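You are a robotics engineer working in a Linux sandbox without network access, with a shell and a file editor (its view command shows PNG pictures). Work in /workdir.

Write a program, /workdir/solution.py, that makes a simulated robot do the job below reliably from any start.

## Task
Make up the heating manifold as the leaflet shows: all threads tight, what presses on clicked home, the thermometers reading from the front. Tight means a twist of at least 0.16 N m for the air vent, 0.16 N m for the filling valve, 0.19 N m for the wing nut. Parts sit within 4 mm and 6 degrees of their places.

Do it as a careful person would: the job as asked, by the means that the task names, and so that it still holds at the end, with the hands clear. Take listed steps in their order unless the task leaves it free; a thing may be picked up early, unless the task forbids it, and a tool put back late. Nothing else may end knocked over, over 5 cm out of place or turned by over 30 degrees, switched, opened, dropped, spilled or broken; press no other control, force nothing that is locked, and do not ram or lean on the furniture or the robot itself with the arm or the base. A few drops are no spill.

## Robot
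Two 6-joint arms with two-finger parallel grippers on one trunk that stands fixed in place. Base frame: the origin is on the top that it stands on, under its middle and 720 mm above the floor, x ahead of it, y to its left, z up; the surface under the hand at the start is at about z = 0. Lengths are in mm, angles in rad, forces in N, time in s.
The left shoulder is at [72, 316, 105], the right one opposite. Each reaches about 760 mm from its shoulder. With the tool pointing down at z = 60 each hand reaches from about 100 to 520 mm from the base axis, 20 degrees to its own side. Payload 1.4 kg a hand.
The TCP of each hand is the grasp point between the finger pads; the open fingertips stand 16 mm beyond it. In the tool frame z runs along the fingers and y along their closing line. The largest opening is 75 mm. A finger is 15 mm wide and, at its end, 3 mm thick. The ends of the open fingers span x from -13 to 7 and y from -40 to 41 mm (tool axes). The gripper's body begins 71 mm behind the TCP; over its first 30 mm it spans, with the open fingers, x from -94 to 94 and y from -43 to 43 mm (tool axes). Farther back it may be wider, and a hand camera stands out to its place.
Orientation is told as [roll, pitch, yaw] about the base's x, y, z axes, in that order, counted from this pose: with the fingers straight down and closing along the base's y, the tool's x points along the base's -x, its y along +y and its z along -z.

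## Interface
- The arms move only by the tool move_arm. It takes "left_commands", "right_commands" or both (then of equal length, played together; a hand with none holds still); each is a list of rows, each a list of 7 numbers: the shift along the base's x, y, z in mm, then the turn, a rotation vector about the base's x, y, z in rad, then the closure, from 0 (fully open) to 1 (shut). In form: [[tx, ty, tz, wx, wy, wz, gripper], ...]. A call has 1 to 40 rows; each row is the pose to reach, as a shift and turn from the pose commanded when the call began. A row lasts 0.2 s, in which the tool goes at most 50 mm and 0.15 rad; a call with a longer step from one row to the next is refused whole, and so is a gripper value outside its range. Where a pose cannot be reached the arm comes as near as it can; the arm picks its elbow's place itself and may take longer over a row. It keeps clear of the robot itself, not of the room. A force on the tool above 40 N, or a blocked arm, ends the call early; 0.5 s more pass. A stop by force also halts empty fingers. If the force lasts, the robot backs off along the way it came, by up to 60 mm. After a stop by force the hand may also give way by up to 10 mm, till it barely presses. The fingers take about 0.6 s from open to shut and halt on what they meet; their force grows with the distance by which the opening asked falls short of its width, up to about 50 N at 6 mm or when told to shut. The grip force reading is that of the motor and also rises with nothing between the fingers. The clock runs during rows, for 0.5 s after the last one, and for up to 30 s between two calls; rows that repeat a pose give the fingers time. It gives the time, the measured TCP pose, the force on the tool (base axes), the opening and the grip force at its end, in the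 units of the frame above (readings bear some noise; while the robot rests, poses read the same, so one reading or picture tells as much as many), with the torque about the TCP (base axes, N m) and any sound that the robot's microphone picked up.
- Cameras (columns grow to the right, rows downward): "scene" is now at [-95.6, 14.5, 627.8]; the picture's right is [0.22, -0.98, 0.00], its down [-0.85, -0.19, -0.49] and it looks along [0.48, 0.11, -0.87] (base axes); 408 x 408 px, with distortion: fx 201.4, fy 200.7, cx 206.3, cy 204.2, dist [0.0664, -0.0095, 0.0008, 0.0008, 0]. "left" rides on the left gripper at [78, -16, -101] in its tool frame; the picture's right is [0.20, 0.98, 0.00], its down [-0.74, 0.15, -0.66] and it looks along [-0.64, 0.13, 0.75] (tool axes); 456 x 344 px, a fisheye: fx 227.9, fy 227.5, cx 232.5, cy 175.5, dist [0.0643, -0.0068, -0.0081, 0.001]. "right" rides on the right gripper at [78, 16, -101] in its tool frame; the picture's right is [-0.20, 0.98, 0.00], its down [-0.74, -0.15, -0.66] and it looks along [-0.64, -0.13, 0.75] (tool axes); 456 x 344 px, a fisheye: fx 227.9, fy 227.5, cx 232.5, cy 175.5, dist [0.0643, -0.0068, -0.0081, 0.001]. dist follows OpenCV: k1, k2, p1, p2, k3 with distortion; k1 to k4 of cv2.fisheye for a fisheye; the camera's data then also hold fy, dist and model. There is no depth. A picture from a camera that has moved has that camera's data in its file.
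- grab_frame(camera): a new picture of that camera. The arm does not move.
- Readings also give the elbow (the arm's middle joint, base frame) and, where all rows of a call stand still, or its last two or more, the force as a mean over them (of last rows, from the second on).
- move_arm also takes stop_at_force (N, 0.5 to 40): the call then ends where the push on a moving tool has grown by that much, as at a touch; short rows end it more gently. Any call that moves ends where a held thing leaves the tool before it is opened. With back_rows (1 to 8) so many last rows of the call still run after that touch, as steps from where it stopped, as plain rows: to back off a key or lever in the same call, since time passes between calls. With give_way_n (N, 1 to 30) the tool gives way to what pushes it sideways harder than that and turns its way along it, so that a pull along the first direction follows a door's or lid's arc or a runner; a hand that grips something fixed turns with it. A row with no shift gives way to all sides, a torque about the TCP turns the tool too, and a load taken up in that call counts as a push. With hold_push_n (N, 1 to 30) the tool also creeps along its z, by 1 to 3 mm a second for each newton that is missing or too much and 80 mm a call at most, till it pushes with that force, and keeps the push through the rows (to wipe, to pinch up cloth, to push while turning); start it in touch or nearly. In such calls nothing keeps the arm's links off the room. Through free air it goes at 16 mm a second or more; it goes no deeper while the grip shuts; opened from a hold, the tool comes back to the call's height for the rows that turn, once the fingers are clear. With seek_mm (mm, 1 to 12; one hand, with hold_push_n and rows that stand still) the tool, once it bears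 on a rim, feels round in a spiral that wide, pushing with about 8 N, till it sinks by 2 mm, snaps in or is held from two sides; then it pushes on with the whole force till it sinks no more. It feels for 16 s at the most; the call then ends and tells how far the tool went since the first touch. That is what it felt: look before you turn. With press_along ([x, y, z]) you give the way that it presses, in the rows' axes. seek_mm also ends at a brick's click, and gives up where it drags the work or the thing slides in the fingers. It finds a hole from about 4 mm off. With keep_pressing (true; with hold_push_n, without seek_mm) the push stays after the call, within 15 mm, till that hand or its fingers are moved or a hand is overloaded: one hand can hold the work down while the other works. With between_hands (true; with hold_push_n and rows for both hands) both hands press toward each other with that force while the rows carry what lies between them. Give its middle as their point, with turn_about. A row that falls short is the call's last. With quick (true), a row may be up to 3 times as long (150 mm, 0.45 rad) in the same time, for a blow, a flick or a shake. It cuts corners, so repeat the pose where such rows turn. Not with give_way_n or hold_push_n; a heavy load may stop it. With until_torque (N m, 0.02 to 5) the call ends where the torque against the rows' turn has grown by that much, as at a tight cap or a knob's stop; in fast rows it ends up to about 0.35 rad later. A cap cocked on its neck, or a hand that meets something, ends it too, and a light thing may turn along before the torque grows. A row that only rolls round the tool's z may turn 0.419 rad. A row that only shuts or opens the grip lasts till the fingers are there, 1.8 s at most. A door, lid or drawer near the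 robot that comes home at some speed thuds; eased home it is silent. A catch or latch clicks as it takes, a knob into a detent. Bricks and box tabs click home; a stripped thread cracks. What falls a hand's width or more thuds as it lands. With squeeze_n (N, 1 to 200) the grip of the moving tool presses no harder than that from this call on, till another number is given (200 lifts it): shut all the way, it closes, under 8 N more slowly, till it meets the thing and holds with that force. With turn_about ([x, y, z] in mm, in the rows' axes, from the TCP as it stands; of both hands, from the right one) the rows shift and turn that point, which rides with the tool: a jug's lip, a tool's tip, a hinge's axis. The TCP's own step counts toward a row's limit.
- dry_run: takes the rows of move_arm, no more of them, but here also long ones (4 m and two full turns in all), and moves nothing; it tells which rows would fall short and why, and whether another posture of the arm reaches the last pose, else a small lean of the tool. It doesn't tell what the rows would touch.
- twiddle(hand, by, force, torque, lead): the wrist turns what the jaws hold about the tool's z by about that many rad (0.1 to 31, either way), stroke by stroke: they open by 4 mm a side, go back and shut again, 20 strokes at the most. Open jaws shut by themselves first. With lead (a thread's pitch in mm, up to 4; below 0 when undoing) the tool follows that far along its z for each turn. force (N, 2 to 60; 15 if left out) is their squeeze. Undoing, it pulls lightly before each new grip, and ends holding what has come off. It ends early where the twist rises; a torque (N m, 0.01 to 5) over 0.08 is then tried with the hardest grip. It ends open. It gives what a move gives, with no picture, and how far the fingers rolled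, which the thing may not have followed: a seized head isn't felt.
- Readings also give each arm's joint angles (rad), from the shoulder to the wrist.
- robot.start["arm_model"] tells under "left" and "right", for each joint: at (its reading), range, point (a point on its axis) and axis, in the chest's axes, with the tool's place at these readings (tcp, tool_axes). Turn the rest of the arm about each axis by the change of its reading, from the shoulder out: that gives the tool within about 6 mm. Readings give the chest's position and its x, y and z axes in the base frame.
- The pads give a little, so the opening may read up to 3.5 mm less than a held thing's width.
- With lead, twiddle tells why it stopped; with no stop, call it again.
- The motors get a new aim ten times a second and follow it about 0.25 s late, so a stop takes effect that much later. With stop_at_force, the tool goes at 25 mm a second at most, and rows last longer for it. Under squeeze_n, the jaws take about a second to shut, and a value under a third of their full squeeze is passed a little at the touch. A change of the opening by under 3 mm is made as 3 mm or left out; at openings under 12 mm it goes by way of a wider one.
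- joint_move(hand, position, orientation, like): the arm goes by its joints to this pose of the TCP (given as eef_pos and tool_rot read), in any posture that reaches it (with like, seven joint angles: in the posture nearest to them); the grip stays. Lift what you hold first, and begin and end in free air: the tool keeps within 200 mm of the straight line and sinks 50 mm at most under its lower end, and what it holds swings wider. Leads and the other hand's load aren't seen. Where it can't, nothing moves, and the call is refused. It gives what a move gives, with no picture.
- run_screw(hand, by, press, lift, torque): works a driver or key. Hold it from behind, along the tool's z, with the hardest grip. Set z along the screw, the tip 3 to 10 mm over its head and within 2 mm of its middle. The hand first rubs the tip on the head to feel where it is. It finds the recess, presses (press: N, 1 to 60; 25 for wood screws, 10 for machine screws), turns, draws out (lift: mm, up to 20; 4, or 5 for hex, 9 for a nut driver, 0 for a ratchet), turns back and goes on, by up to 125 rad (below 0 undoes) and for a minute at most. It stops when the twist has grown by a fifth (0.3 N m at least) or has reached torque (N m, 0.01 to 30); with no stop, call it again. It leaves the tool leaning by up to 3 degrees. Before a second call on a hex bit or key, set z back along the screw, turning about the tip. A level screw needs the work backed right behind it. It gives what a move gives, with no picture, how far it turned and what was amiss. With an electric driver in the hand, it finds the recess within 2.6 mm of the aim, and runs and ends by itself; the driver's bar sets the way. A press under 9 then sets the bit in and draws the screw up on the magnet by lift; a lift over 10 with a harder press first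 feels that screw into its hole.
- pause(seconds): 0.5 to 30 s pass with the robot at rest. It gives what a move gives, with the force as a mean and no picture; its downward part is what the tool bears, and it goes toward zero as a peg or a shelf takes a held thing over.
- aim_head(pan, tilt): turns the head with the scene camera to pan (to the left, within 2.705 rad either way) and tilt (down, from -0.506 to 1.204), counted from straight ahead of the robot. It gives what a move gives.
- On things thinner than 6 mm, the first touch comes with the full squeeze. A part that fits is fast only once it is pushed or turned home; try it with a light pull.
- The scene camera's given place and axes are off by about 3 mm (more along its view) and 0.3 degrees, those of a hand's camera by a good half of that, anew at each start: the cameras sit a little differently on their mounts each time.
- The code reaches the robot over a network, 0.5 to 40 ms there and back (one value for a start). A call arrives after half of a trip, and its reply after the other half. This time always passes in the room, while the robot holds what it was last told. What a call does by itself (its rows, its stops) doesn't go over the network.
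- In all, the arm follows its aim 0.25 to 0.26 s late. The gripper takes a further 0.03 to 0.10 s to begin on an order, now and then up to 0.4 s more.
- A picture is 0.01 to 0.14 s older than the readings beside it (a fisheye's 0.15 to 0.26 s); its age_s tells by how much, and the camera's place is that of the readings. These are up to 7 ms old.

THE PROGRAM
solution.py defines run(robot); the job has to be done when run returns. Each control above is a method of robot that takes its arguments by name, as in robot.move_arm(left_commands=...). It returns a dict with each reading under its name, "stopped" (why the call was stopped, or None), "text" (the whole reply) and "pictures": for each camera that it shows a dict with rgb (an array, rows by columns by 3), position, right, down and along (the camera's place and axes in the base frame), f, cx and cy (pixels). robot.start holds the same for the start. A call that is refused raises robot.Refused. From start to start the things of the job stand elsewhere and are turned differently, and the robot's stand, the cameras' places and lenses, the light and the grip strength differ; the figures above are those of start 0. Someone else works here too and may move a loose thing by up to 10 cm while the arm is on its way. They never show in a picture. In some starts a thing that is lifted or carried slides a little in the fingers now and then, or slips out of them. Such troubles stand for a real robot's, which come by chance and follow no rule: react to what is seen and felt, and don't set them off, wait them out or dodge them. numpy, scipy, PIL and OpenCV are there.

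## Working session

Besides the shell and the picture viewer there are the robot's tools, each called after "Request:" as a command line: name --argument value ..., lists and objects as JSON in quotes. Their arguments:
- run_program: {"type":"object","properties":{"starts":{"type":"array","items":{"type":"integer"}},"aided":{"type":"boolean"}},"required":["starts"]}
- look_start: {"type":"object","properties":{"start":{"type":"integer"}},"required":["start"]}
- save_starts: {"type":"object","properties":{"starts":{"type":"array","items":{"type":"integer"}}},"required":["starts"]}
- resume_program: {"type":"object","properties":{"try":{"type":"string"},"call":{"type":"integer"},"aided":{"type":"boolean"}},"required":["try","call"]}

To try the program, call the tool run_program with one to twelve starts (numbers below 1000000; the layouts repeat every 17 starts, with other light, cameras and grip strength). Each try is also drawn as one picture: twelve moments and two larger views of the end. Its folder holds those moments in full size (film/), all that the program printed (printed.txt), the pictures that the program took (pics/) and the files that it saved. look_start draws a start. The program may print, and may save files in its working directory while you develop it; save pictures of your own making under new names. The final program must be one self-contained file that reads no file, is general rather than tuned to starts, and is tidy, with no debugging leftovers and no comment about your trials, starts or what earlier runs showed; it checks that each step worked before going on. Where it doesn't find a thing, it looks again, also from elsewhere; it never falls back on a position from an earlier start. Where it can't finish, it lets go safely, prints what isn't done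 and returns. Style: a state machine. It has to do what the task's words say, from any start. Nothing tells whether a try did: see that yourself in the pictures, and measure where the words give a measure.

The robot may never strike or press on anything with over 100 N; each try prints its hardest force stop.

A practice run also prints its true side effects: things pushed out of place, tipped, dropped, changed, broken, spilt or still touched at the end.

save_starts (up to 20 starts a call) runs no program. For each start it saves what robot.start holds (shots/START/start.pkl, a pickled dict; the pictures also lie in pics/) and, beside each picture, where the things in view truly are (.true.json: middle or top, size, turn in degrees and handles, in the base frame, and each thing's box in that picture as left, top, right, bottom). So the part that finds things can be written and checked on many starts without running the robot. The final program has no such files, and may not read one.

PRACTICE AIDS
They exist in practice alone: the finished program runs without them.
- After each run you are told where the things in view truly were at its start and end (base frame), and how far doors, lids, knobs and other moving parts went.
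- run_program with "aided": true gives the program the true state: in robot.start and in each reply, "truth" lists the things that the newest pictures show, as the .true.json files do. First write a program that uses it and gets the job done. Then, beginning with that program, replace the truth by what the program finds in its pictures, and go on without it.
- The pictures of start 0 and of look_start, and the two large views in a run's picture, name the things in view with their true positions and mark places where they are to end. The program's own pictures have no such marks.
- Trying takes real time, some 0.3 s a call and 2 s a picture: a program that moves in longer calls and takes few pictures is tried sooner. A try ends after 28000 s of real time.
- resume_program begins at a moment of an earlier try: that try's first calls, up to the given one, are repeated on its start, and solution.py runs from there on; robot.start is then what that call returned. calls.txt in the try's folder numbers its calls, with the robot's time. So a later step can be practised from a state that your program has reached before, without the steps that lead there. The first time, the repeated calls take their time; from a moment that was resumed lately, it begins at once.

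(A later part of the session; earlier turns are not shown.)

```bash
cd /workdir; wc -l src/*; ls runs | tail -30; cat src/a_geom.py src/b_shape.py src/c_parts.py
```

```text
   112 src/a_geom.py
   136 src/b_shape.py
   229 src/c_parts.py
   245 src/d_vision.py
    68 src/e_kin.py
   399 src/f_arm.py
   317 src/g_room.py
   272 src/h_plan.py
   244 src/i_bench.py
   196 src/j_hands.py
   252 src/k_join.py
   205 src/l_job.py
  2675 total
016_start7
017_start0
017_start1
017_start2
017_start3
017_start7
018_start12
018_start13
018_start14
018_start15
018_start16
018_start17
018_start19
018_start21
018_start23
018_start24
018_start28
018_start9
019_start34
019_start35
019_start36
019_start37
019_start38
019_start39
019_start41
019_start42
019_start43
019_start44
019_start46
019_start48
"""Assembles a four-circuit heating manifold with two arms.

The job is a state machine (class Job) that walks through the steps of the leaflet. Every step is
look -> plan -> pick -> fit -> check. Parts are found and measured by fitting their solid models to the
pictures; moves are planned on an exact model of the arms and corrected with the hand cameras.
Lengths are in mm, angles in rad. A pose is a 4 x 4 matrix.
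"""
import functools
import itertools
import math
from math import cos, pi, sin

import cv2
import numpy as np

# ---------------------------------------------------------------------------------------------- poses

EX, EY, EZ = np.eye(3)


def unit(v):
    v = np.asarray(v, float)
    return v / (np.linalg.norm(v, axis=-1, keepdims=True) + 1e-12)


def length(v):
    return float(np.linalg.norm(v))


def batches(items, size):
    return (items[k:k + size] for k in range(0, len(items), size))


def wrap(a, period=2 * pi):
    return (a + period / 2) % period - period / 2


def rotation(w):
    return cv2.Rodrigues(np.asarray(w, float).reshape(3, 1))[0]


def rotation_vector(R):
    s = np.array([R[2, 1] - R[1, 2], R[0, 2] - R[2, 0], R[1, 0] - R[0, 1]]) / 2
    angle = math.atan2(length(s), (R[0, 0] + R[1, 1] + R[2, 2] - 1) / 2)
    if angle > 3.1:
        return cv2.Rodrigues(np.ascontiguousarray(R[:3, :3]))[0].ravel()
    return unit(s) * angle


def pose(p=(0, 0, 0), R=None):
    T = np.eye(4)
    T[:3, 3] = p
    if R is not None:
        T[:3, :3] = R
    return T


def shift(x=0.0, y=0.0, z=0.0):
    return pose((x, y, z))


def spin(axis, angle):
    return pose(R=rotation(np.asarray(axis, float) * angle))


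def inverse(T):
    R = np.swapaxes(T[..., :3, :3], -1, -2)
    out = np.zeros_like(T)
    out[..., :3, :3] = R
    out[..., :3, 3] = -(R @ T[..., :3, 3:])[..., 0]
    out[..., 3, 3] = 1
    return out


def apply(T, points):
    return np.asarray(points, float) @ np.swapaxes(T[..., :3, :3], -1, -2) + (
        T[:3, 3] if T.ndim == 2 else T[..., None, :3, 3])


def nudged(T, step):
    """T shifted by step[:3] and turned about its own origin by step[3:], both in the outer axes."""
    return pose(T[:3, 3] + step[:3], rotation(step[3:]) @ T[:3, :3])


def difference(A, B):
    """The step that nudges B into A."""
    return np.r_[A[:3, 3] - B[:3, 3], rotation_vector(A[:3, :3] @ B[:3, :3].T)]


def heading(v):
    return math.atan2(v[1], v[0])


def angle_between(a, b):
    return math.atan2(length(np.cross(a, b)), float(np.dot(a, b)))


def ramp(x, low, high):
    return np.clip((x - low) / (high - low), 0, 1)




def spread_out(points, count, apart=0.0):
    """At most count of the points, each as far as can be from those before it, and at least apart."""
    chosen, gap = [0], np.full(len(points), np.inf)
    while len(chosen) < count:
        gap = np.minimum(gap, np.linalg.norm(points - points[chosen[-1]], axis=1))
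        if gap.max() <= apart:
            break
        chosen.append(int(np.argmax(gap)))
    return points[chosen]
# --------------------------------------------------------------------------------------- solid models

WOOD, RED, BLUE, BRASS, WHITE, DARK, STEEL, GREY, CHROME, HAND, HOLE, ANY = range(12)
SIDES = 24


class Solid:
    """A convex piece of one colour, spanned by two rings of corners."""

    def __init__(self, low, high, colour, edges=True):
        self.low, self.high = np.array(low, float), np.array(high, float)
        self.colour, self.edges = colour, edges and colour != ANY

    def moved(self, T):
        return Solid(apply(T, self.low), apply(T, self.high), self.colour, self.edges)

    def planes(self):
        low, high = self.low, self.high
        low2, high2 = np.roll(low, -1, 0), np.roll(high, -1, 0)
        normal = unit(np.vstack([np.cross(high2 - low, high - low2),
                                 np.cross(low, low2).sum(0), np.cross(high, high2).sum(0)]))
        on = np.vstack([(low + low2 + high + high2) / 4, low.mean(0), high.mean(0)])
        normal *= np.sign((normal * (on - on.mean(0))).sum(1))[:, None]
        return normal, (normal * on).sum(1)


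def box(x0, x1, y0, y1, z0, z1, colour, edges=True):
    ring = [(x0, y0), (x1, y0), (x1, y1), (x0, y1)]
    return Solid([(x, y, z0) for x, y in ring], [(x, y, z1) for x, y in ring], colour, edges=edges)


def barrel(r, z0, z1, colour, top=None, x=0.0, y=0.0, sides=SIDES, edges=True):
    a = 2 * pi * np.arange(sides) / sides
    grow = 1.005 if sides > 8 else 1.0
    rings = [np.c_[x + k * grow * np.cos(a), y + k * grow * np.sin(a), np.full(sides, z)]
             for k, z in ((r, z0), (r if top is None else top, z1))]
    return Solid(*rings, colour, edges)


def prism(corners, axis, start, end, colour):
    """The polygon with these corners, drawn out along one of the three axes."""
    return Solid(*[np.insert(np.array(corners, float), axis, at, 1) for at in (start, end)], colour)


def chamfered(a, b, c):
    return np.array([(a, b - c), (a - c, b), (c - a, b), (-a, b - c), (-a, c - b), (c - a, -b), (a - c, -b), (a, c - b)])


def moved(solids, T):
    return [s.moved(T) for s in solids]


class Shape:
    """A set of solids, prepared for ray casting, distance queries and edge fitting."""

    def __init__(self, solids, spacing=2.0):
        self.solids, self.spacing = solids, spacing
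        self.colour = np.array([s.colour for s in solids], int)
        self.normal = np.zeros((len(solids), SIDES + 2, 3))
        self.offset = np.full((len(solids), SIDES + 2), 1e6)
        self.centre, self.radius = np.zeros((len(solids), 3)), np.zeros(len(solids))
        for i, s in enumerate(solids):
            normal, offset = s.planes()
            self.normal[i, :len(normal)], self.offset[i, :len(normal)] = normal, offset
            corners = np.vstack([s.low, s.high])
            self.centre[i] = corners.mean(0)
            self.radius[i] = np.linalg.norm(corners - self.centre[i], axis=1).max()
        self.corners = np.vstack([np.vstack([s.low, s.high]) for s in solids])
        self.low, self.high = self.corners.min(0), self.corners.max(0)
        self._edges = None

    def edges(self):
        """Points along all edges: place, direction, the two faces' normals and the solid's number."""
        if self._edges is None:
            out = []
            for i, s in enumerate(self.solids):
                if not s.edges:
                    continue
                n, face = len(s.low), self.normal[i]
                k = np.arange(n)
                a = np.vstack([s.low, s.high, s.low])
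                b = np.vstack([np.roll(s.low, -1, 0), np.roll(s.high, -1, 0), s.high])
                second = np.r_[np.full(n, n), np.full(n, n + 1), (k - 1) % n]
                count = np.maximum(1, np.round(np.linalg.norm(b - a, axis=1) / self.spacing)).astype(int)
                e = np.repeat(np.arange(3 * n), count)
                t = (np.arange(len(e)) - np.repeat(np.cumsum(count) - count, count) + 0.5) / count[e]
                out.append((a[e] + t[:, None] * (b - a)[e], unit(b - a)[e], face[e % n], face[second[e]],
                            np.full(len(e), i)))
            self._edges = [np.concatenate(column) for column in zip(*out)]
        return self._edges

    def skin(self, count, numbers=None):
        """Points spread evenly over the surface (of these solids), with their normals, colours and the area of each."""
        faces = []
        for number in range(len(self.solids)) if numbers is None else numbers:
            s, normal = self.solids[number], self.normal[number]
            k, low, high = np.arange(len(s.low)), s.low, s.high
            low2, high2 = np.roll(low, -1, 0), np.roll(high, -1, 0)
            triangles = ((low, low2, high), (high, high2, low2),
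                         (low, low2, 0 * low + low.mean(0)), (high, high2, 0 * high + high.mean(0)))
            faces.append((np.concatenate([np.stack(t, 1) for t in triangles]),
                          normal[np.r_[k, k, 0 * k + len(k), 0 * k + len(k) + 1]], np.full(4 * len(k), s.colour)))
        corner, normal, colour = (np.concatenate(column) for column in zip(*faces))
        area = np.linalg.norm(np.cross(corner[:, 1] - corner[:, 0], corner[:, 2] - corner[:, 0]), axis=1) / 2
        face = np.searchsorted(np.cumsum(area), (np.arange(count) + 0.5) / count * area.sum())
        point = np.einsum('nk,nkj->nj', np.random.default_rng(0).dirichlet(np.ones(3), count), corner[face])
        outer = self.distance(point + 0.03 * normal[face]) > 0.015
        return point[outer], normal[face[outer]], colour[face[outer]], area.sum() / count

    def cast(self, origin, rays):
        """Distance to, and number of, the first solid that each unit ray meets (inf and -1 for none)."""
        to = self.centre - origin
        ray, solid = np.nonzero((to * to).sum(1) - np.maximum(rays @ to.T, 0) ** 2 < self.radius ** 2)
        depth, hit = np.full(len(rays), np.inf), np.full(len(rays), -1)
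        if len(ray):
            rate = np.einsum('pfk,pk->pf', self.normal[solid], rays[ray]) + 1e-12
            t = (self.offset - self.normal @ origin)[solid] / rate
            enter, leave = np.where(rate < 0, t, -np.inf).max(1), np.where(rate > 0, t, np.inf).min(1)
            order = np.nonzero((enter < leave) & (enter > 0))[0]
            order = order[np.argsort(-enter[order])]
            depth[ray[order]], hit[ray[order]] = enter[order], solid[order]
        return depth, hit

    def distance(self, points, reach=30.0):
        """Signed distance of each point from the shape, near enough, and at most reach."""
        out = np.full(len(points), reach)
        near = np.nonzero(np.all((points > self.low - reach) & (points < self.high + reach), 1))[0]
        if len(near):
            p = points[near]
            square = (p * p).sum(1)[:, None] - 2 * p @ self.centre.T + (self.centre ** 2).sum(1)
            point, solid = np.nonzero(square < (self.radius + reach) ** 2)
            d = (np.einsum('pfk,pk->pf', self.normal[solid], p[point]) - self.offset[solid]).max(1)
            np.minimum.at(out, near[point], d)
        return out




# ------------------------------------------------------------------------------ the parts and the hand
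# A part's frame has its origin in the middle of its underside and z up, as it sits in the finished manifold.
# The manifold's frame lies on the table between the two bars, with x away from the robot.

PLATE_TOP, RAIL_TOP, STUD_TOP = 4.0, 21.0, 81.0
BAR_X, STUD_Y, END_Y, UNIT_X = 55.0, 120.0, 160.0, 114.3
STUD_TIPS = np.array([(0, y, STUD_TOP) for y in (-STUD_Y, STUD_Y)])
CIRCUITS = (75.0, 25.0, -25.0, -75.0)
BAR_TOP, BLOCK_TOP, DIAL_TOP = 39.0, 42.0, 26.1
CLAMP_UNDER, CLAMP_TOP = 11.0, 17.0
BAR_Z = RAIL_TOP - 2.0
CLAMP_Z = BAR_Z + BAR_TOP - CLAMP_UNDER


def plate_solids():
    top = PLATE_TOP
    solids = [box(-90, 145, -150, 150, 0, top, GREY), box(30, 80, -100, 100, top, top + 0.1, RED),
              box(-80, -30, -100, 100, top, top + 0.1, BLUE)]
    for y in (-STUD_Y, STUD_Y):
        solids += [box(-84, 84, y - 10, y + 10, top, RAIL_TOP, DARK), barrel(4, RAIL_TOP, STUD_TOP, STEEL, y=y)]
        solids += [box(x - 3.5, x + 3.5, y - 10, y + 10, RAIL_TOP, 37.8, DARK) for x in (-78.4, -31.7, 31.7, 78.4)]
    for s in (-1, 1):
        solids += [box(UNIT_X + 22.8 * s, UNIT_X + 25.5 * s, -58.5, 58.5, top, 10.3, DARK),
                   box(UNIT_X - 22.8, UNIT_X + 22.8, 55.8 * s, 58.5 * s, top, 10.3, DARK)]
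    return solids


def bar_solids(colour, spigot):
    solids = [prism(chamfered(18, 18, 5) + (0, 21), 1, -133, 133, STEEL)]
    for s in (-1, 1):
        solids += [prism(chamfered(21, 21, 4.8) + (0, 21), 1, 133 * s, 181.7 * s, colour),
                   barrel(5.1, BLOCK_TOP, 51.7, BRASS, y=END_Y * s)]
    for y in CIRCUITS:
        solids += [barrel(spigot, BAR_TOP, 47.3, BRASS, y=y)]
        solids += moved([barrel(12.3, 18, 26, BRASS, sides=6), barrel(10.2, 26, 37.4, BRASS)],
                        shift(0, y, 21) @ spin(EY, -pi / 2))
    return solids + moved([barrel(14, 181.7, 200, BRASS, sides=6)], shift(z=21) @ spin(EX, -pi / 2))


def unit_solids():
    wall, top = (np.insert(chamfered(22 - e, 55 - e, 2), 2, z, 1) for e, z in ((0, 31.6), (1.1, 32.7)))
    return [prism(wall[:, :2], 2, 0, 31.6, WHITE), Solid(wall, top, WHITE), box(-8, 8, -40, 40, 32.7, 33, DARK)]


def clamp_solids():
    return [box(-78, 78, -10, 10, CLAMP_TOP - 0.4, CLAMP_TOP, GREY), barrel(5, CLAMP_TOP, CLAMP_TOP + 0.05, HOLE),
            box(-77.9, 77.9, -9.9, 9.9, CLAMP_UNDER, CLAMP_TOP - 0.4, ANY)] + [
            box(x - 1, x + 1, -9.9, 9.9, 0, CLAMP_UNDER, ANY) for x in (-76.9, 76.9)]


def nut_solids():
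    wing = np.array([(7, 1.9), (16.2, 5.9), (21.9, 14.6), (20.5, 22.4), (14.2, 21.9), (7, 11)])
    return ([barrel(9, 0, 11.8, CHROME), barrel(4.35, -0.05, 11.85, CHROME)]
            + [prism(wing * (s, 1), 0, -1.9, 1.9, CHROME) for s in (-1, 1)])


def turned(colour, *profile):
    """A round body whose outline runs through these pairs of radius and height."""
    return [barrel(r0, z0, z1, colour, top=r1) for (r0, z0), (r1, z1) in zip(profile, profile[1:])]


def thermometer_solids(colour):
    return ([barrel(10, 0, 10.8, ANY)] + turned(colour, (20, 10.8), (20, 24.4), (18.5, 25.9))
            + [barrel(17.3, 25.9, DIAL_TOP, WHITE)])


METER = ([barrel(13.2, 0, 7, RED)] + turned(RED, (13.8, 7), (13.8, 16.4), (12, 18.3))
         + [barrel(7.8, 18.3, 53.7, ANY), barrel(8.3, 53.7, 55.9, RED)])
ACTUATOR = ([barrel(17.8, 0, 9.7, GREY)] + turned(WHITE, (17.2, 9.7), (20, 12.4), (20, 42.8), (16.7, 46.1))
            + [barrel(10.5, 46.1, 49, BLUE)])
VALVE = [barrel(13.7, 0, 21.4, BRASS, sides=6), barrel(14.9, 23.6, 42.2, BLUE)]
VENT = ([barrel(13, 0, 12.4, BRASS, sides=6)] + turned(BRASS, (13.3, 12.4), (16.5, 15.6), (16.5, 47.1), (14.8, 48.8))
        + [barrel(4.7, 48.8, 57, DARK)])
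LEAFLET = Shape(moved([box(0, 303, -211, 211, -3, 0, WHITE)], spin(EY, -pi / 3)), 6)


def grasp(point, azimuth, tilt, depth, roll=0.0):
    """The tool pose that has this point of a part between the pads, depth behind the fingertips."""
    return (shift(*point) @ spin(EZ, azimuth) @ pose(R=TOOL_DOWN) @ spin(EY, tilt) @ spin(EX, roll)
            @ shift(depth / 4 - 2, 0, depth - FINGERTIP))


class Kind:
    """One sort of part: its shape, how it can lie, where it can be held, and how it is joined.

    keys are points with a telling colour, patches its red and blue pieces. holds are (point, azimuth of the closing
    line, width, depth); the azimuth is None where the part is round. turns is the number of ways round that it may sit.
    heights are how far over its seat it rests on the rim, and how far at most once it has entered. leans are the tilts
    of its axis in which it can lie, the usual one last, and topple is the tilt, in steps of GRASP_STEP, from which it
    just rights itself when it is stood up. margin is the least gap between the fingers and what stands out beside a
    hold, and beyond how much too far from the camera the held part is apt to be seen.
    """

    def __init__(self, name, count, solids, keys, holds, joint, turns, heights, leans=(), topple=0.0, weight=0.6,
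                 margin=0.0, beyond=0.0):
        self.name, self.count, self.keys, self.joint, (self.entry, self.lodged) = name, count, keys, joint, heights
        self.shape, self.weight, self.beyond = Shape(solids, 1.5 if leans else 2.5), weight, beyond
        self.size = self.shape.high - self.shape.low
        self.middle = np.array([0, 0, self.size[2] / 2])
        self.skin = self.shape.skin(260)
        self.patches = [self.shape.skin(80, list(run)) for colour, run in
                        itertools.groupby(range(len(solids)), lambda k: solids[k].colour) if colour in (RED, BLUE)]
        self.round = holds[0][1] is None
        self.turns = np.array([spin(EZ, 2 * pi * k / turns) for k in range(turns)])
        self.alike, self.dial = self.round and turns > 1, self.round and turns == 1
        self.mix_ups = [np.eye(4)] + [spin(EZ, pi)] * (turns == 1 and not self.round)
        self.rests = [np.eye(4)]
        for lean in leans:
            lying = spin(EY, lean) @ shift(z=-self.middle[2])
            self.rests.append(shift(z=-apply(lying, self.shape.corners)[:, 2].min()) @ lying)
        self.leaning_costs = 4 * (np.arange(math.ceil(topple) + 1) / max(topple, 1)) ** 1.5
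        self.hull = spread_out(np.vstack([self.shape.corners[::3], self.skin[0]]), 150, 7)
        self._list_grasps(holds, margin)

    def _list_grasps(self, holds, margin):
        """Tool poses in the part's frame. Those that differ only by a turn of a round part share a family.

        A loose grasp takes a lying part from any side, or a long one askew; it is only good for fetching a far part.
        first is the first grasp of each family, steeper the family that is one step nearer to the part's axis.
        """
        def clear(G, width):
            return self.shape.distance(apply(G, hand_balls('right', width + 5 + 2 * margin)[:, :3])).min() > margin

        lies = len(self.rests) > 1
        rows, steps, around, skin = [], 18 if lies else 8, np.arange(24) * pi / 12, self.shape.skin(2000)[0]
        for (point, azimuth, width, depth), k in itertools.product(holds, range(-steps, steps + 1)):
            family = len(rows)
            for a in around if azimuth is None else (azimuth, azimuth + pi):
                G = grasp(point, a, k * GRASP_STEP, depth)
                if self.round or clear(G, width):
                    rows.append((G, width, family if self.alike else len(rows), False))
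        point, azimuth, _, depth = holds[0]
        if lies:
            point, depth, azimuths, rolls = apply(self.rests[-1], self.middle), 6, around, (0, -0.15, 0.15)
        else:
            azimuths, rolls = () if self.round else (azimuth, azimuth + pi), (-0.45, -0.3, -0.15, 0.15, 0.3, 0.45)
        for a, tilt, roll in itertools.product(azimuths, 0.855 * np.sin(np.linspace(-1.4, 1.4, 15)), rolls):
            G = inverse(self.rests[-1]) @ grasp(point, a, tilt, depth, roll)
            p = apply(inverse(G), skin)
            width = 2 * math.ceil(np.abs(p[(np.abs(p[:, 0]) < (30 if lies else 7)) & (p[:, 2] < FINGERTIP + 2), 1]).max() - 0.3)
            lift = max(0.0, 1 - apply(self.rests[-1] @ G, hand_balls('right', width + 16)[:8, :3])[:, 2].min())
            if width < OPEN - 14 and lift < 4 and (lies or clear(G, width)):
                rows.append((inverse(self.rests[-1]) @ shift(z=lift) @ self.rests[-1] @ G, width, len(rows), True))
        self.grasps, self.widths, family, self.loose = (np.array(column) for column in zip(*rows))
        _, self.first, self.family = np.unique(family, return_index=True, return_inverse=True)
        self.steeper = np.arange(len(self.first))
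        if lies:
            firm = np.nonzero(~self.loose[self.first])[0]
            axes = self.grasps[self.first[firm], :3, :3]
            tilted = axes @ np.array([rotation(EY * -np.sign(round(R[2, 0], 6)) * GRASP_STEP) for R in axes])
            self.steeper[firm] = firm[np.linalg.norm(tilted[:, None] - axes, axis=(2, 3)).argmin(1)]

    def levelled(self, T):
        """The same pose, but for a turn about the part's own axis that can't be seen."""
        if abs(T[2, 2]) > 0.7 or not (self.round or T[2, 0] > 0):
            return T
        return T @ spin(EZ, math.atan2(-T[2, 1], -T[2, 0]) if self.round else pi)


SIDE = {'right': 1, 'left': -1}
OPEN = 75.0
FINGERTIP, GRASP_STEP = 15.0, pi / 24
FINGER = ((14.2, -3.2, 7.1, -0.3, 2.7), (7.5, -11.8, 6.7, 0.0, 4.0), (-11.1, -28.6, 6.7, 0.9, 6.3),
          (-44.2, -56.1, 7.2, 2.4, 17.8), (-68.0, -85.0, 10.0, 3.0, 23.0))
TOOL_DOWN = np.diag([-1.0, 1.0, -1.0])
CAMERA = np.array([86.0, 17.0, -110.0])


def finger_rings(opening, s):
    """Cross-sections of a finger; FINGER lists height, back, front, inner face and thickness of each."""
    return np.array([[(back, s * (opening / 2 + inner + t * thick), z), (front, s * (opening / 2 + inner + u * thick), z)][k]
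                     for z, back, front, inner, thick in FINGER
                     for k, t, u in ((0, 0, 0), (1, 0, 0), (1, 0, 1), (0, 0.8, 0))]).reshape(-1, 4, 3)


@functools.lru_cache(None)
def hand_shape(opening):
    solids = [box(-94, 16, -46, 46, -95, -68, HAND, edges=False), barrel(30, -170, -95, HAND, x=-44, edges=False)]
    for s in (-1, 1):
        rings = finger_rings(opening, s)
        solids += [Solid(rings[k], rings[k + 1], HAND, edges=k < 3) for k in range(len(rings) - 1)]
    return Shape(solids)


@functools.lru_cache(None)
def hand_balls(hand, opening):
    """Balls (x, y, z, radius in the tool's frame) that stand for the hand in tests of clearance."""
    balls = []
    for s in (-1, 1):
        rings = finger_rings(opening, s)
        for level in (0, 1, 1.4, 1.8, 2.2, 2.6, 3, 3.5, 4):
            k = min(int(level), 3)
            a, b, c, d = rings[k] + (level - k) * (rings[k + 1] - rings[k])
            across = np.linspace(0, 1, 2 if level < 1 else 3 if level < 2 else 4)[:, None]
            balls += [(*p, 0) for p in [*(a + across * (b - a)), *(d + across * (c - d))] + [(a + d) / 2] * (level > 2)]
    balls += [(x, y, -81, r) for x, r in ((-91, 18), (-42, 12), (-2, 12)) for y in (r - 44, 0, 44 - r)]
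    balls += [(-44, 0, z, 32) for z in (-115, -150)]
    lens = CAMERA * (1, SIDE[hand], 1)
    balls += [(*lens, 19)] + [(*(lens + t * ((-14, 0, -125) - lens)), 9) for t in (0.35, 0.65)]
    return np.array(balls)


def bar_kind(name, colour, spigot):
    return Kind(name, 1, bar_solids(colour, spigot), [((0, y, 21), colour) for y in (-157, 157)],
                [((0, 0, 27.5), pi / 2, 36, 8)], 'lay', 1, (18, 4.8), weight=6.8, margin=3.5)


def thermometer_kind(name, colour):
    return Kind(name, 1, thermometer_solids(colour), [((0, 0, 26), WHITE)], [((0, 0, 19), None, 40, 8)],
                'press', 1, (10.8, 9.2))


KINDS = {kind.name: kind for kind in (
    bar_kind('red bar', RED, 7.5), bar_kind('blue bar', BLUE, 11.7),
    Kind('control unit', 1, unit_solids(), [((0, 0, 33), DARK)], [((0, 0, 22), pi / 2, 44, 10)],
         'press', 2, (6.3, 4.7), weight=2.2),
    Kind('clamp', 2, clamp_solids(), [((0, 0, 17), GREY)], [((0, 0, 15), 0, 20, 8)], 'lay', 2, (23.4, 6)),
    Kind('actuator', 4, ACTUATOR, [((0, 0, 27), WHITE)], [((0, 0, 28), None, 40, 9)], 'press', 24, (10, 5.8), [1.58], 3),
    thermometer_kind('red thermometer', RED), thermometer_kind('blue thermometer', BLUE),
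    Kind('air vent', 1, VENT, [((0, 0, 30), BRASS)], [((0, 0, 31), None, 33, 9)],
         'screw', 24, (9.7, 4.3), [1.58], 1.5, beyond=1.1),
    Kind('filling valve', 1, VALVE, [((0, 0, 33), BLUE)], [((0, 0, 32), None, 30, 8)],
         'screw', 24, (9.9, 4.3), [pi / 2], 2, beyond=1.6),
    Kind('flow meter', 4, METER, [((0, 0, 9), RED)], [((0, 0, 12.5), None, 28, 7)],
         'press', 24, (9.3, 4.7), [1.71], 2, beyond=0.8),
    Kind('wing nut', 2, nut_solids(), [((0, 0, 8), CHROME)], [((0, 0, 16.8), 0, 44, 5), ((0, 0, 7.5), pi / 2, 18, 5)],
         'screw', 24, (17.6, 12), [2.0, pi / 2], 4))}
```

```bash
cd /workdir; cat src/d_vision.py src/e_kin.py
```

```text
# --------------------------------------------------------------------------------------------- vision

GRAIN_FLOOR = 12.0


class Picture:
    """One camera picture with its lens model and, per pixel, how well it suits each colour."""

    def __init__(self, data):
        self.rgb = np.ascontiguousarray(data['rgb'])
        self.fisheye = data.get('model') == 'fisheye'
        self.focal = np.array([data['f'], data.get('fy', data['f'])])
        self.middle = np.array([data['cx'], data['cy']])
        self.dist = np.r_[np.asarray(data.get('dist', []), float), np.zeros(5)]
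        u, _, vt = np.linalg.svd(np.array([data['right'], data['down'], data['along']], float).T)
        self.pose = pose(data['position'], u @ vt)
        self.size = np.array(self.rgb.shape[1::-1])
        self.hand, self.arm, self.q, self.opening = [], None, None, None

    def update(self):
        """For a hand's camera: takes its true pose, and that of the hand before it, from what is known of the arm."""
        self.pose = self.arm.tool(self.q) @ self.arm.mount
        self.hand = [(hand_shape(round(self.opening)), inverse(self.arm.mount))]

    @functools.lru_cache(2)
    def layers(self):
        """The picture in floats, its grain and its colours. These are bulky, so only the latest ones are kept."""
        rgb = self.rgb.astype(np.float32)
        grain = self._grain(rgb)
        return rgb, grain, self._colours(rgb, grain)

    @staticmethod
    def _grain(rgb):
        """Per pixel, the sharpness of an edge there (0 to 1) and twice the angle of its normal, as a complex number."""
        light = np.sqrt(rgb + 8)
        slope = cv2.Sobel(light, -1, 1, 0) + 1j * cv2.Sobel(light, -1, 0, 1)
        square = (slope ** 2).sum(2)
        real, imaginary, size = (cv2.GaussianBlur(v, (0, 0), 0.7) for v in (square.real, square.imag, (abs(slope) ** 2).sum(2)))
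        return (real + 1j * imaginary) / (size + GRAIN_FLOOR)

    @staticmethod
    def _colours(rgb, grain):
        r, g, b = np.log(cv2.GaussianBlur(rgb, (0, 0), 0.6) + 8).transpose(2, 0, 1)
        u, v, light = r - g, b - g, (r + g + b) / 3
        wood = (u > 0.07) & (u < 0.32) & (v < -0.06) & (v > -0.36) & (light > 4.4) & (r < 5.55)
        usual = np.median(np.c_[u[wood], v[wood], light[wood]], 0) if wood.sum() > 1500 else (0.17, -0.17, 5.0)
        clipped, yellow = ramp(r, 5.53, 5.56), ramp(v / usual[1], 0.2, 0.5)
        u, v, level = u - usual[0] + 0.17, v - usual[1] - 0.17, usual[2]
        red = ramp(u + 0.35 * np.minimum(v, 0), 0.25, 0.45)
        blue = ramp(v - u, 0.35, 0.6)
        brass = ramp(-v, 0.33, 0.52) * (1 - red)
        plain = np.clip(1 - red - blue - brass, 0, 1)
        warm, dim = np.maximum(ramp(u - v, 0.14, 0.27), clipped * yellow), ramp(level - light, 0.35, 0.7)
        neutral = plain * (1 - warm)
        busy = ramp(cv2.GaussianBlur(abs(grain), (0, 0), 1.5), 0.25, 0.55)
        brass = np.maximum(brass, 0.6 * clipped * plain * cv2.dilate(np.float32(brass), np.ones((9, 9))))
        suits = np.zeros(rgb.shape[:2] + (ANY + 1,), np.float32)
        for colour, value in ((WOOD, plain * warm), (RED, red), (BLUE, blue), (BRASS, brass), (STEEL, neutral),
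                              (GREY, neutral), (WHITE, neutral * (1 - 0.6 * dim)), (HAND, plain * dim), (HOLE, 0.7),
                              (DARK, neutral * ramp(level - light, 0.1, 0.45)), (CHROME, np.maximum(neutral, 0.55 * plain * busy))):
            suits[..., colour] = value
        return suits

    def pixels(self, p):
        """Pixels of points given in the camera's axes."""
        d, x, y, z = self.dist, p[..., 0], p[..., 1], p[..., 2]
        if self.fisheye:
            r = np.hypot(x, y) + 1e-9
            a = np.minimum(np.arctan2(r, z), 1.5)
            s = a * a
            k = a * (1 + s * (d[0] + s * (d[1] + s * (d[2] + s * d[3])))) / r
            x, y = x * k, y * k
        else:
            z = np.maximum(z, 0.45 * np.hypot(x, y))
            x, y = x / z, y / z
            s = x * x + y * y
            k = 1 + s * (d[0] + s * (d[1] + s * d[4]))
            x, y = (x * k + 2 * d[2] * x * y + d[3] * (s + 2 * x * x), y * k + d[2] * (s + 2 * y * y) + 2 * d[3] * x * y)
        return np.stack([x, y], -1) * self.focal + self.middle

    def rays(self, uv):
        """Unit rays, in the camera's axes, through the given pixels."""
        goal = (np.asarray(uv, float) - self.middle) / self.focal
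        guess = goal.copy()
        for _ in range(6):
            if self.fisheye:
                a = np.linalg.norm(guess, axis=-1, keepdims=True) + 1e-9
                ray = np.concatenate([guess * np.sin(a) / a, np.cos(a)], -1)
            else:
                ray = unit(np.concatenate([guess, np.ones_like(guess[..., :1])], -1))
            guess += 0.87 * (goal - (self.pixels(ray) - self.middle) / self.focal)
        return ray

    def inside(self, uv, rim=3):
        ok = np.all((uv > rim) & (uv < self.size - 1 - rim), -1)
        return ok & (np.linalg.norm(uv - self.size / 2, axis=-1) < 246 - rim) if self.fisheye else ok

    def suit(self, uv, colour):
        x, y = (np.clip(np.rint(uv[..., k]).astype(int), 0, self.size[k] - 1) for k in (0, 1))
        return self.layers()[2][y, x, colour]

    def edge_at(self, uv, normal):
        """How well an edge with this normal shows at each place (-1 to 1)."""
        x, y = (np.clip(np.rint(uv[..., k]).astype(int), 0, self.size[k] - 1) for k in (0, 1))
        return (self.layers()[1][y, x] * (normal[..., 0] - 1j * normal[..., 1]) ** 2).real

    def colour_at(self, uv):
        grid = np.ascontiguousarray(uv, np.float32)
        return cv2.remap(self.layers()[0], grid[..., 0], grid[..., 1], cv2.INTER_LINEAR, borderMode=cv2.BORDER_REPLICATE)


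def first_hit(bodies, rays):
    """Depth and colour of what each ray from the camera meets first; bodies are (shape, pose in the camera)."""
    depth, colour = np.full(len(rays), np.inf), np.full(len(rays), -1)
    for shape, T in bodies:
        d, solid = shape.cast(inverse(T)[:3, 3], rays @ T[:3, :3])
        nearer = d < depth
        depth[nearer], colour[nearer] = d[nearer], shape.colour[solid[nearer]]
    return depth, colour


def outline(picture, shape, T, others, ground):
    """The edge points of a shape at T (camera axes) that should show, with the colours inside and outside.

    Chrome takes on any colour, but its creases show as well as its outline.
    """
    point, along, face_a, face_b, solid = shape.edges()
    sight = point - inverse(T)[:3, 3]
    a, b = (face_a * sight).sum(1), (face_b * sight).sum(1)
    crease = (shape.colour[solid] == CHROME) & (a < 0) & ((face_a * face_b).sum(1) < 0.6)
    index = np.nonzero((a * b < 0) | crease)[0]
    p = apply(T, point[index])
    uv = picture.pixels(p)
    tangent = picture.pixels(p + 0.2 * along[index] @ T[:3, :3].T) - uv
    normal = unit(tangent[:, ::-1] * (1, -1))
    outward = unit(np.cross(p, along[index] @ T[:3, :3].T))
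    outward *= np.sign((outward * ((face_a + face_b)[index] @ T[:3, :3].T)).sum(1))[:, None]
    normal *= np.sign((normal * (picture.pixels(p + 0.2 * outward) - uv)).sum(1))[:, None]
    reach = np.linalg.norm(p, axis=1)
    density = np.linalg.norm(tangent, axis=1) / 0.2 * shape.spacing
    keep = picture.inside(uv) & (density > 0.25)
    index, p, normal, outward, reach, density = (v[keep] for v in (index, p, normal, outward, reach, density))
    bodies, step = [(shape, T)] + others, outward * (reach / picture.focal[0])[:, None]
    depth, colour = first_hit(bodies, unit(np.concatenate([p - 0.3 * step, p + 0.6 * step, p - 2.2 * step, p + 2.2 * step])))
    depth, colour = depth.reshape(4, -1), colour.reshape(4, -1)
    own = shape.colour[solid[index]]
    colour[colour < 0] = ground
    keep = ((colour[0] == own) & (depth[0] > reach - 6) & (depth[1] > reach - 4) & (colour[1] != own)
            & (colour[2] == own) & (colour[3] == colour[1]) & (colour[1] != HAND))
    keep = np.where(own == CHROME, (depth[:2].max(0) > reach - 1) & (colour[2:] != HAND).all(0), keep)
    return index[keep], normal[keep], own[keep], colour[1][keep], np.minimum(density[keep] / 3, 1)


def find_edges(picture, uv, normal, inner, outer, span):
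    """Along each normal, the offset (pixels) and quality of the colour step that suits the two colours best."""
    offsets = np.arange(-span - 2, span + 2.1, 0.5)
    line = uv[:, None] + offsets[None, :, None] * normal[:, None]
    side = (normal[:, ::-1] * (1, -1))[:, None]
    rgb = (picture.colour_at(line - side) + picture.colour_at(line) + picture.colour_at(line + side)) / 3
    slope = np.linalg.norm(rgb[:, 4:] - rgb[:, :-4], axis=2) + np.linalg.norm(rgb[:, 3:-1] - rgb[:, 1:-3], axis=2)
    left, mid, right = slope[:, 1:-3], slope[:, 2:-2], slope[:, 3:-1]
    a, b = picture.suit(line, inner[:, None]), picture.suit(line, outer[:, None])
    evidence = np.clip(np.maximum(a[:, :-8] - a[:, 8:], b[:, 8:] - b[:, :-8]), 0, 1)
    evidence = np.where(inner[:, None] == CHROME, 0.5 * picture.edge_at(line[:, 4:-4], normal[:, None]) + 0.1,
                        (0.15 + evidence) * (0.3 + 0.7 * a[:, :-8]) / 1.15)
    quality = (mid >= left) * (mid > right) * evidence * mid / (mid + 40)
    centres = offsets[4:-4]
    best = np.argmax(quality * np.exp(-0.5 * (centres / (0.7 * span)) ** 2), 1)
    rows = np.arange(len(uv))
    left, mid, right = left[rows, best], mid[rows, best], right[rows, best]
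    fine = 0.25 * (right - left) / np.maximum(2 * mid - left - right, 1e-6)
    return centres[best] + np.clip(fine, -0.25, 0.25) + 0.15, quality[rows, best]


def find_pattern(picture, uv, normal, weight, span):
    """Where edge points show best if they are shifted and turned as a whole, whatever the colours."""
    reach, centre = np.arange(-round(1.5 * span), round(1.5 * span) + 1), uv.mean(0)
    steps = np.stack(np.meshgrid(reach, reach), -1).reshape(-1, 1, 2)
    turns = [rotation(angle * EZ)[:2, :2] for angle in np.linspace(-0.07, 0.07, 7) * math.sqrt(span)]
    scores = np.array([picture.edge_at(centre + (uv - centre) @ R + steps, normal @ R) @ weight for R in turns])
    turn, step = np.unravel_index(np.argmax(scores), scores.shape)
    return centre + (uv - centre) @ turns[turn] + steps[step]


class Fit:
    """A fitted pose and its covariance; support and count tell how many of the model's edges were found on it.

    bare is the share of its outline beside which the bench shows where it should.
    """

    def __init__(self, T, cov, support=0.0, count=0.0, bare=0.0):
        self.pose, self.cov, self.support, self.count, self.bare = T, cov, support, count, bare


def fit_edges(picture, shape, T, prior, others=(), ground=WOOD, spans=(10, 6, 4, 2.5, 2), anchor=None):
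    """Fits the pose T (camera axes) of a shape to the picture's edges.

    prior is the information matrix of the step from anchor to the result. others only hide edges or lie behind them.
    """
    anchor = T if anchor is None else anchor
    fit = Fit(T, np.linalg.inv(prior))
    for span in spans:
        index, normal, inner, outer, density = outline(picture, shape, T, list(others), ground)
        if len(index) < 6:
            return Fit(T, fit.cov)
        point = shape.edges()[0][index]
        uv = picture.pixels(apply(T, point))
        if span > 3 and (inner == CHROME).all():
            found, quality = find_pattern(picture, uv, normal, density, span), 0.4
        else:
            offset, quality = find_edges(picture, uv, normal, inner, outer, span)
            found = uv + normal * offset[:, None]
        for scale in (0.6 * span, 0.4 * span, 0.25 * span, 0.25 * span):
            p = apply(T, point)
            uv = picture.pixels(p)
            miss = ((found - uv) * normal).sum(1)
            rate = np.stack([((picture.pixels(p + 0.1 * e) - uv) * normal).sum(1) / 0.1 for e in np.eye(3)], 1)
            J = np.c_[rate, np.cross(p - T[:3, 3], rate)]
            weight = density * quality / (1 + (miss / scale) ** 2) ** 2 / max(0.5, 0.3 * span) ** 2
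            cov = np.linalg.inv(J.T @ (J * weight[:, None]) + prior)
            T = nudged(T, cov @ (J.T @ (weight * miss) - prior @ difference(T, anchor)))
        good = np.where(inner == CHROME, picture.edge_at(uv, normal) / 0.6, (np.abs(miss) < 1.0) & (quality > 0.08))
        count = float(np.clip(density @ good, 0, density.sum()))
        bare = picture.suit(uv + 3 * normal, WOOD) @ (outer == WOOD) / max(1, (outer == WOOD).sum())
        fit = Fit(T, cov, count / density.sum(), count, bare)
    return fit


def fit_widely(picture, shape, starts, prior, others, spans, anchor=None, enough=0.85, favour=1.15):
    """The best of the fits from several poses; an earlier one is kept unless a later one is favour times as good."""
    best = None
    for T in starts:
        fit = fit_edges(picture, shape, T, prior, others, spans=spans, anchor=anchor)
        if best is None or fit.support * fit.count > favour * best.support * best.count:
            best = fit
        if best.support > enough and best.count > 30:
            break
    return best


def information(spread, R=np.eye(3), lever=(0, 0, 0)):
    """Information matrix of a pose whose six spreads are given in the axes R, for the point lever from its origin."""
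    B = np.kron(np.eye(2), R.T)
    B[:3, 3:] = R.T @ np.cross(lever, np.eye(3))
    return B.T @ np.diag(1 / np.asarray(spread, float) ** 2) @ B


# ----------------------------------------------------------------------------------------- kinematics

LOWEST = np.array([-2.583, -1.535, 0.30, -1.535, 0.035, -2.059])
HIGHEST = np.array([3.019, 2.059, 3.054, 1.535, 3.106, 2.059])
UPPER_ARM, FOREARM, CRANK = 264.0, math.hypot(245, 60), math.atan2(60, 245)
WRIST, TOOL, TOOL_OFFSET, CHEST = 74.0, 166.2, 44.0, 105.1


def arm_base(hand):
    return np.array([60.0, -300.0 * SIDE[hand], CHEST])


def forward(hand, q, links=False):
    """Tool poses for joint angles (..., 6); with links, also shoulder, elbow and the two wrist centres."""
    side, q = SIDE[hand], np.moveaxis(np.asarray(q, float), -1, 0)[..., None]
    radial = np.cos(q[0]) * EX + np.sin(side * q[0]) * EY
    across = np.cos(q[0]) * EY - np.sin(side * q[0]) * EX

    def leaning(angle):
        return np.sin(angle) * radial + np.cos(angle) * EZ

    pitch, swing, roll = q[1] + q[2] + q[3], side * (pi / 2 - q[4]), side * q[5]
    shoulder = arm_base(hand) + 20 * radial
    elbow = shoulder + UPPER_ARM * leaning(q[1])
    knuckle = elbow + FOREARM * leaning(q[1] + q[2] - CRANK)
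    wrist = knuckle + WRIST * leaning(pitch)
    z, x = np.cos(swing) * leaning(pitch) + np.sin(swing) * across, leaning(pitch + pi / 2)
    x = np.cos(roll) * x + np.sin(roll) * np.cross(z, x)
    T = np.zeros(z.shape[:-1] + (4, 4))
    T[..., :3, :] = np.stack([x, np.cross(z, x), z, wrist + TOOL * z + TOOL_OFFSET * x], -1)
    T[..., 3, 3] = 1
    return (T, np.stack([shoulder, elbow, knuckle, wrist], -2)) if links else T


def backward(hand, T):
    """Joint angles for tool poses (..., 4, 4); a pose out of reach gives an elbow angle beyond its range."""
    side, x, z = SIDE[hand], T[..., :3, 0], T[..., :3, 2]
    w = T[..., :3, 3] - TOOL * z - TOOL_OFFSET * x - arm_base(hand)
    turn = np.arctan2(w[..., 1], w[..., 0])
    c, s = np.cos(turn), np.sin(turn)
    swing = np.arcsin(np.clip(c * z[..., 1] - s * z[..., 0], -1, 1))
    pitch = np.arctan2(c * z[..., 0] + s * z[..., 1], z[..., 2]) % (2 * pi)
    u, v = np.hypot(w[..., 0], w[..., 1]) - 20 - WRIST * np.sin(pitch), w[..., 2] - WRIST * np.cos(pitch)
    bend = np.arccos(np.clip((u * u + v * v - UPPER_ARM ** 2 - FOREARM ** 2) / (2 * UPPER_ARM * FOREARM), -1, 1))
    lift = np.arctan2(u, v) - np.arctan2(FOREARM * np.sin(bend), UPPER_ARM + FOREARM * np.cos(bend))
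    x0 = np.stack([np.cos(pitch) * c, np.cos(pitch) * s, -np.sin(pitch)], -1)
    roll = np.arctan2((x * np.cross(z, x0)).sum(-1), (x * x0).sum(-1))
    return np.stack([side * turn, lift, bend + CRANK, pitch - lift - bend - CRANK, pi / 2 - side * swing, side * roll], -1)


def leeway(q):
    """How far the nearest joint is from the end of its range."""
    return np.minimum(q - LOWEST, HIGHEST - q).min(-1)


def refined(hand, q, T, spread):
    """The joint angles that best suit two rounded readings: the angles q, good to this spread, and the tool pose T."""
    scale = np.repeat([0.05, 0.0004], 3)
    J = jacobian(hand, q) / scale[:, None]
    return q + np.linalg.solve(J.T @ J + np.eye(6) / spread ** 2, J.T @ (difference(T, forward(hand, q)) / scale))


def jacobian(hand, q):
    """Shift of the TCP and turn of the tool for a unit step of each joint."""
    T = forward(hand, q + np.vstack([np.zeros(6), np.eye(6) * 1e-5]))
    return np.array([difference(step, T[0]) for step in T[1:]]).T / 1e-5
```

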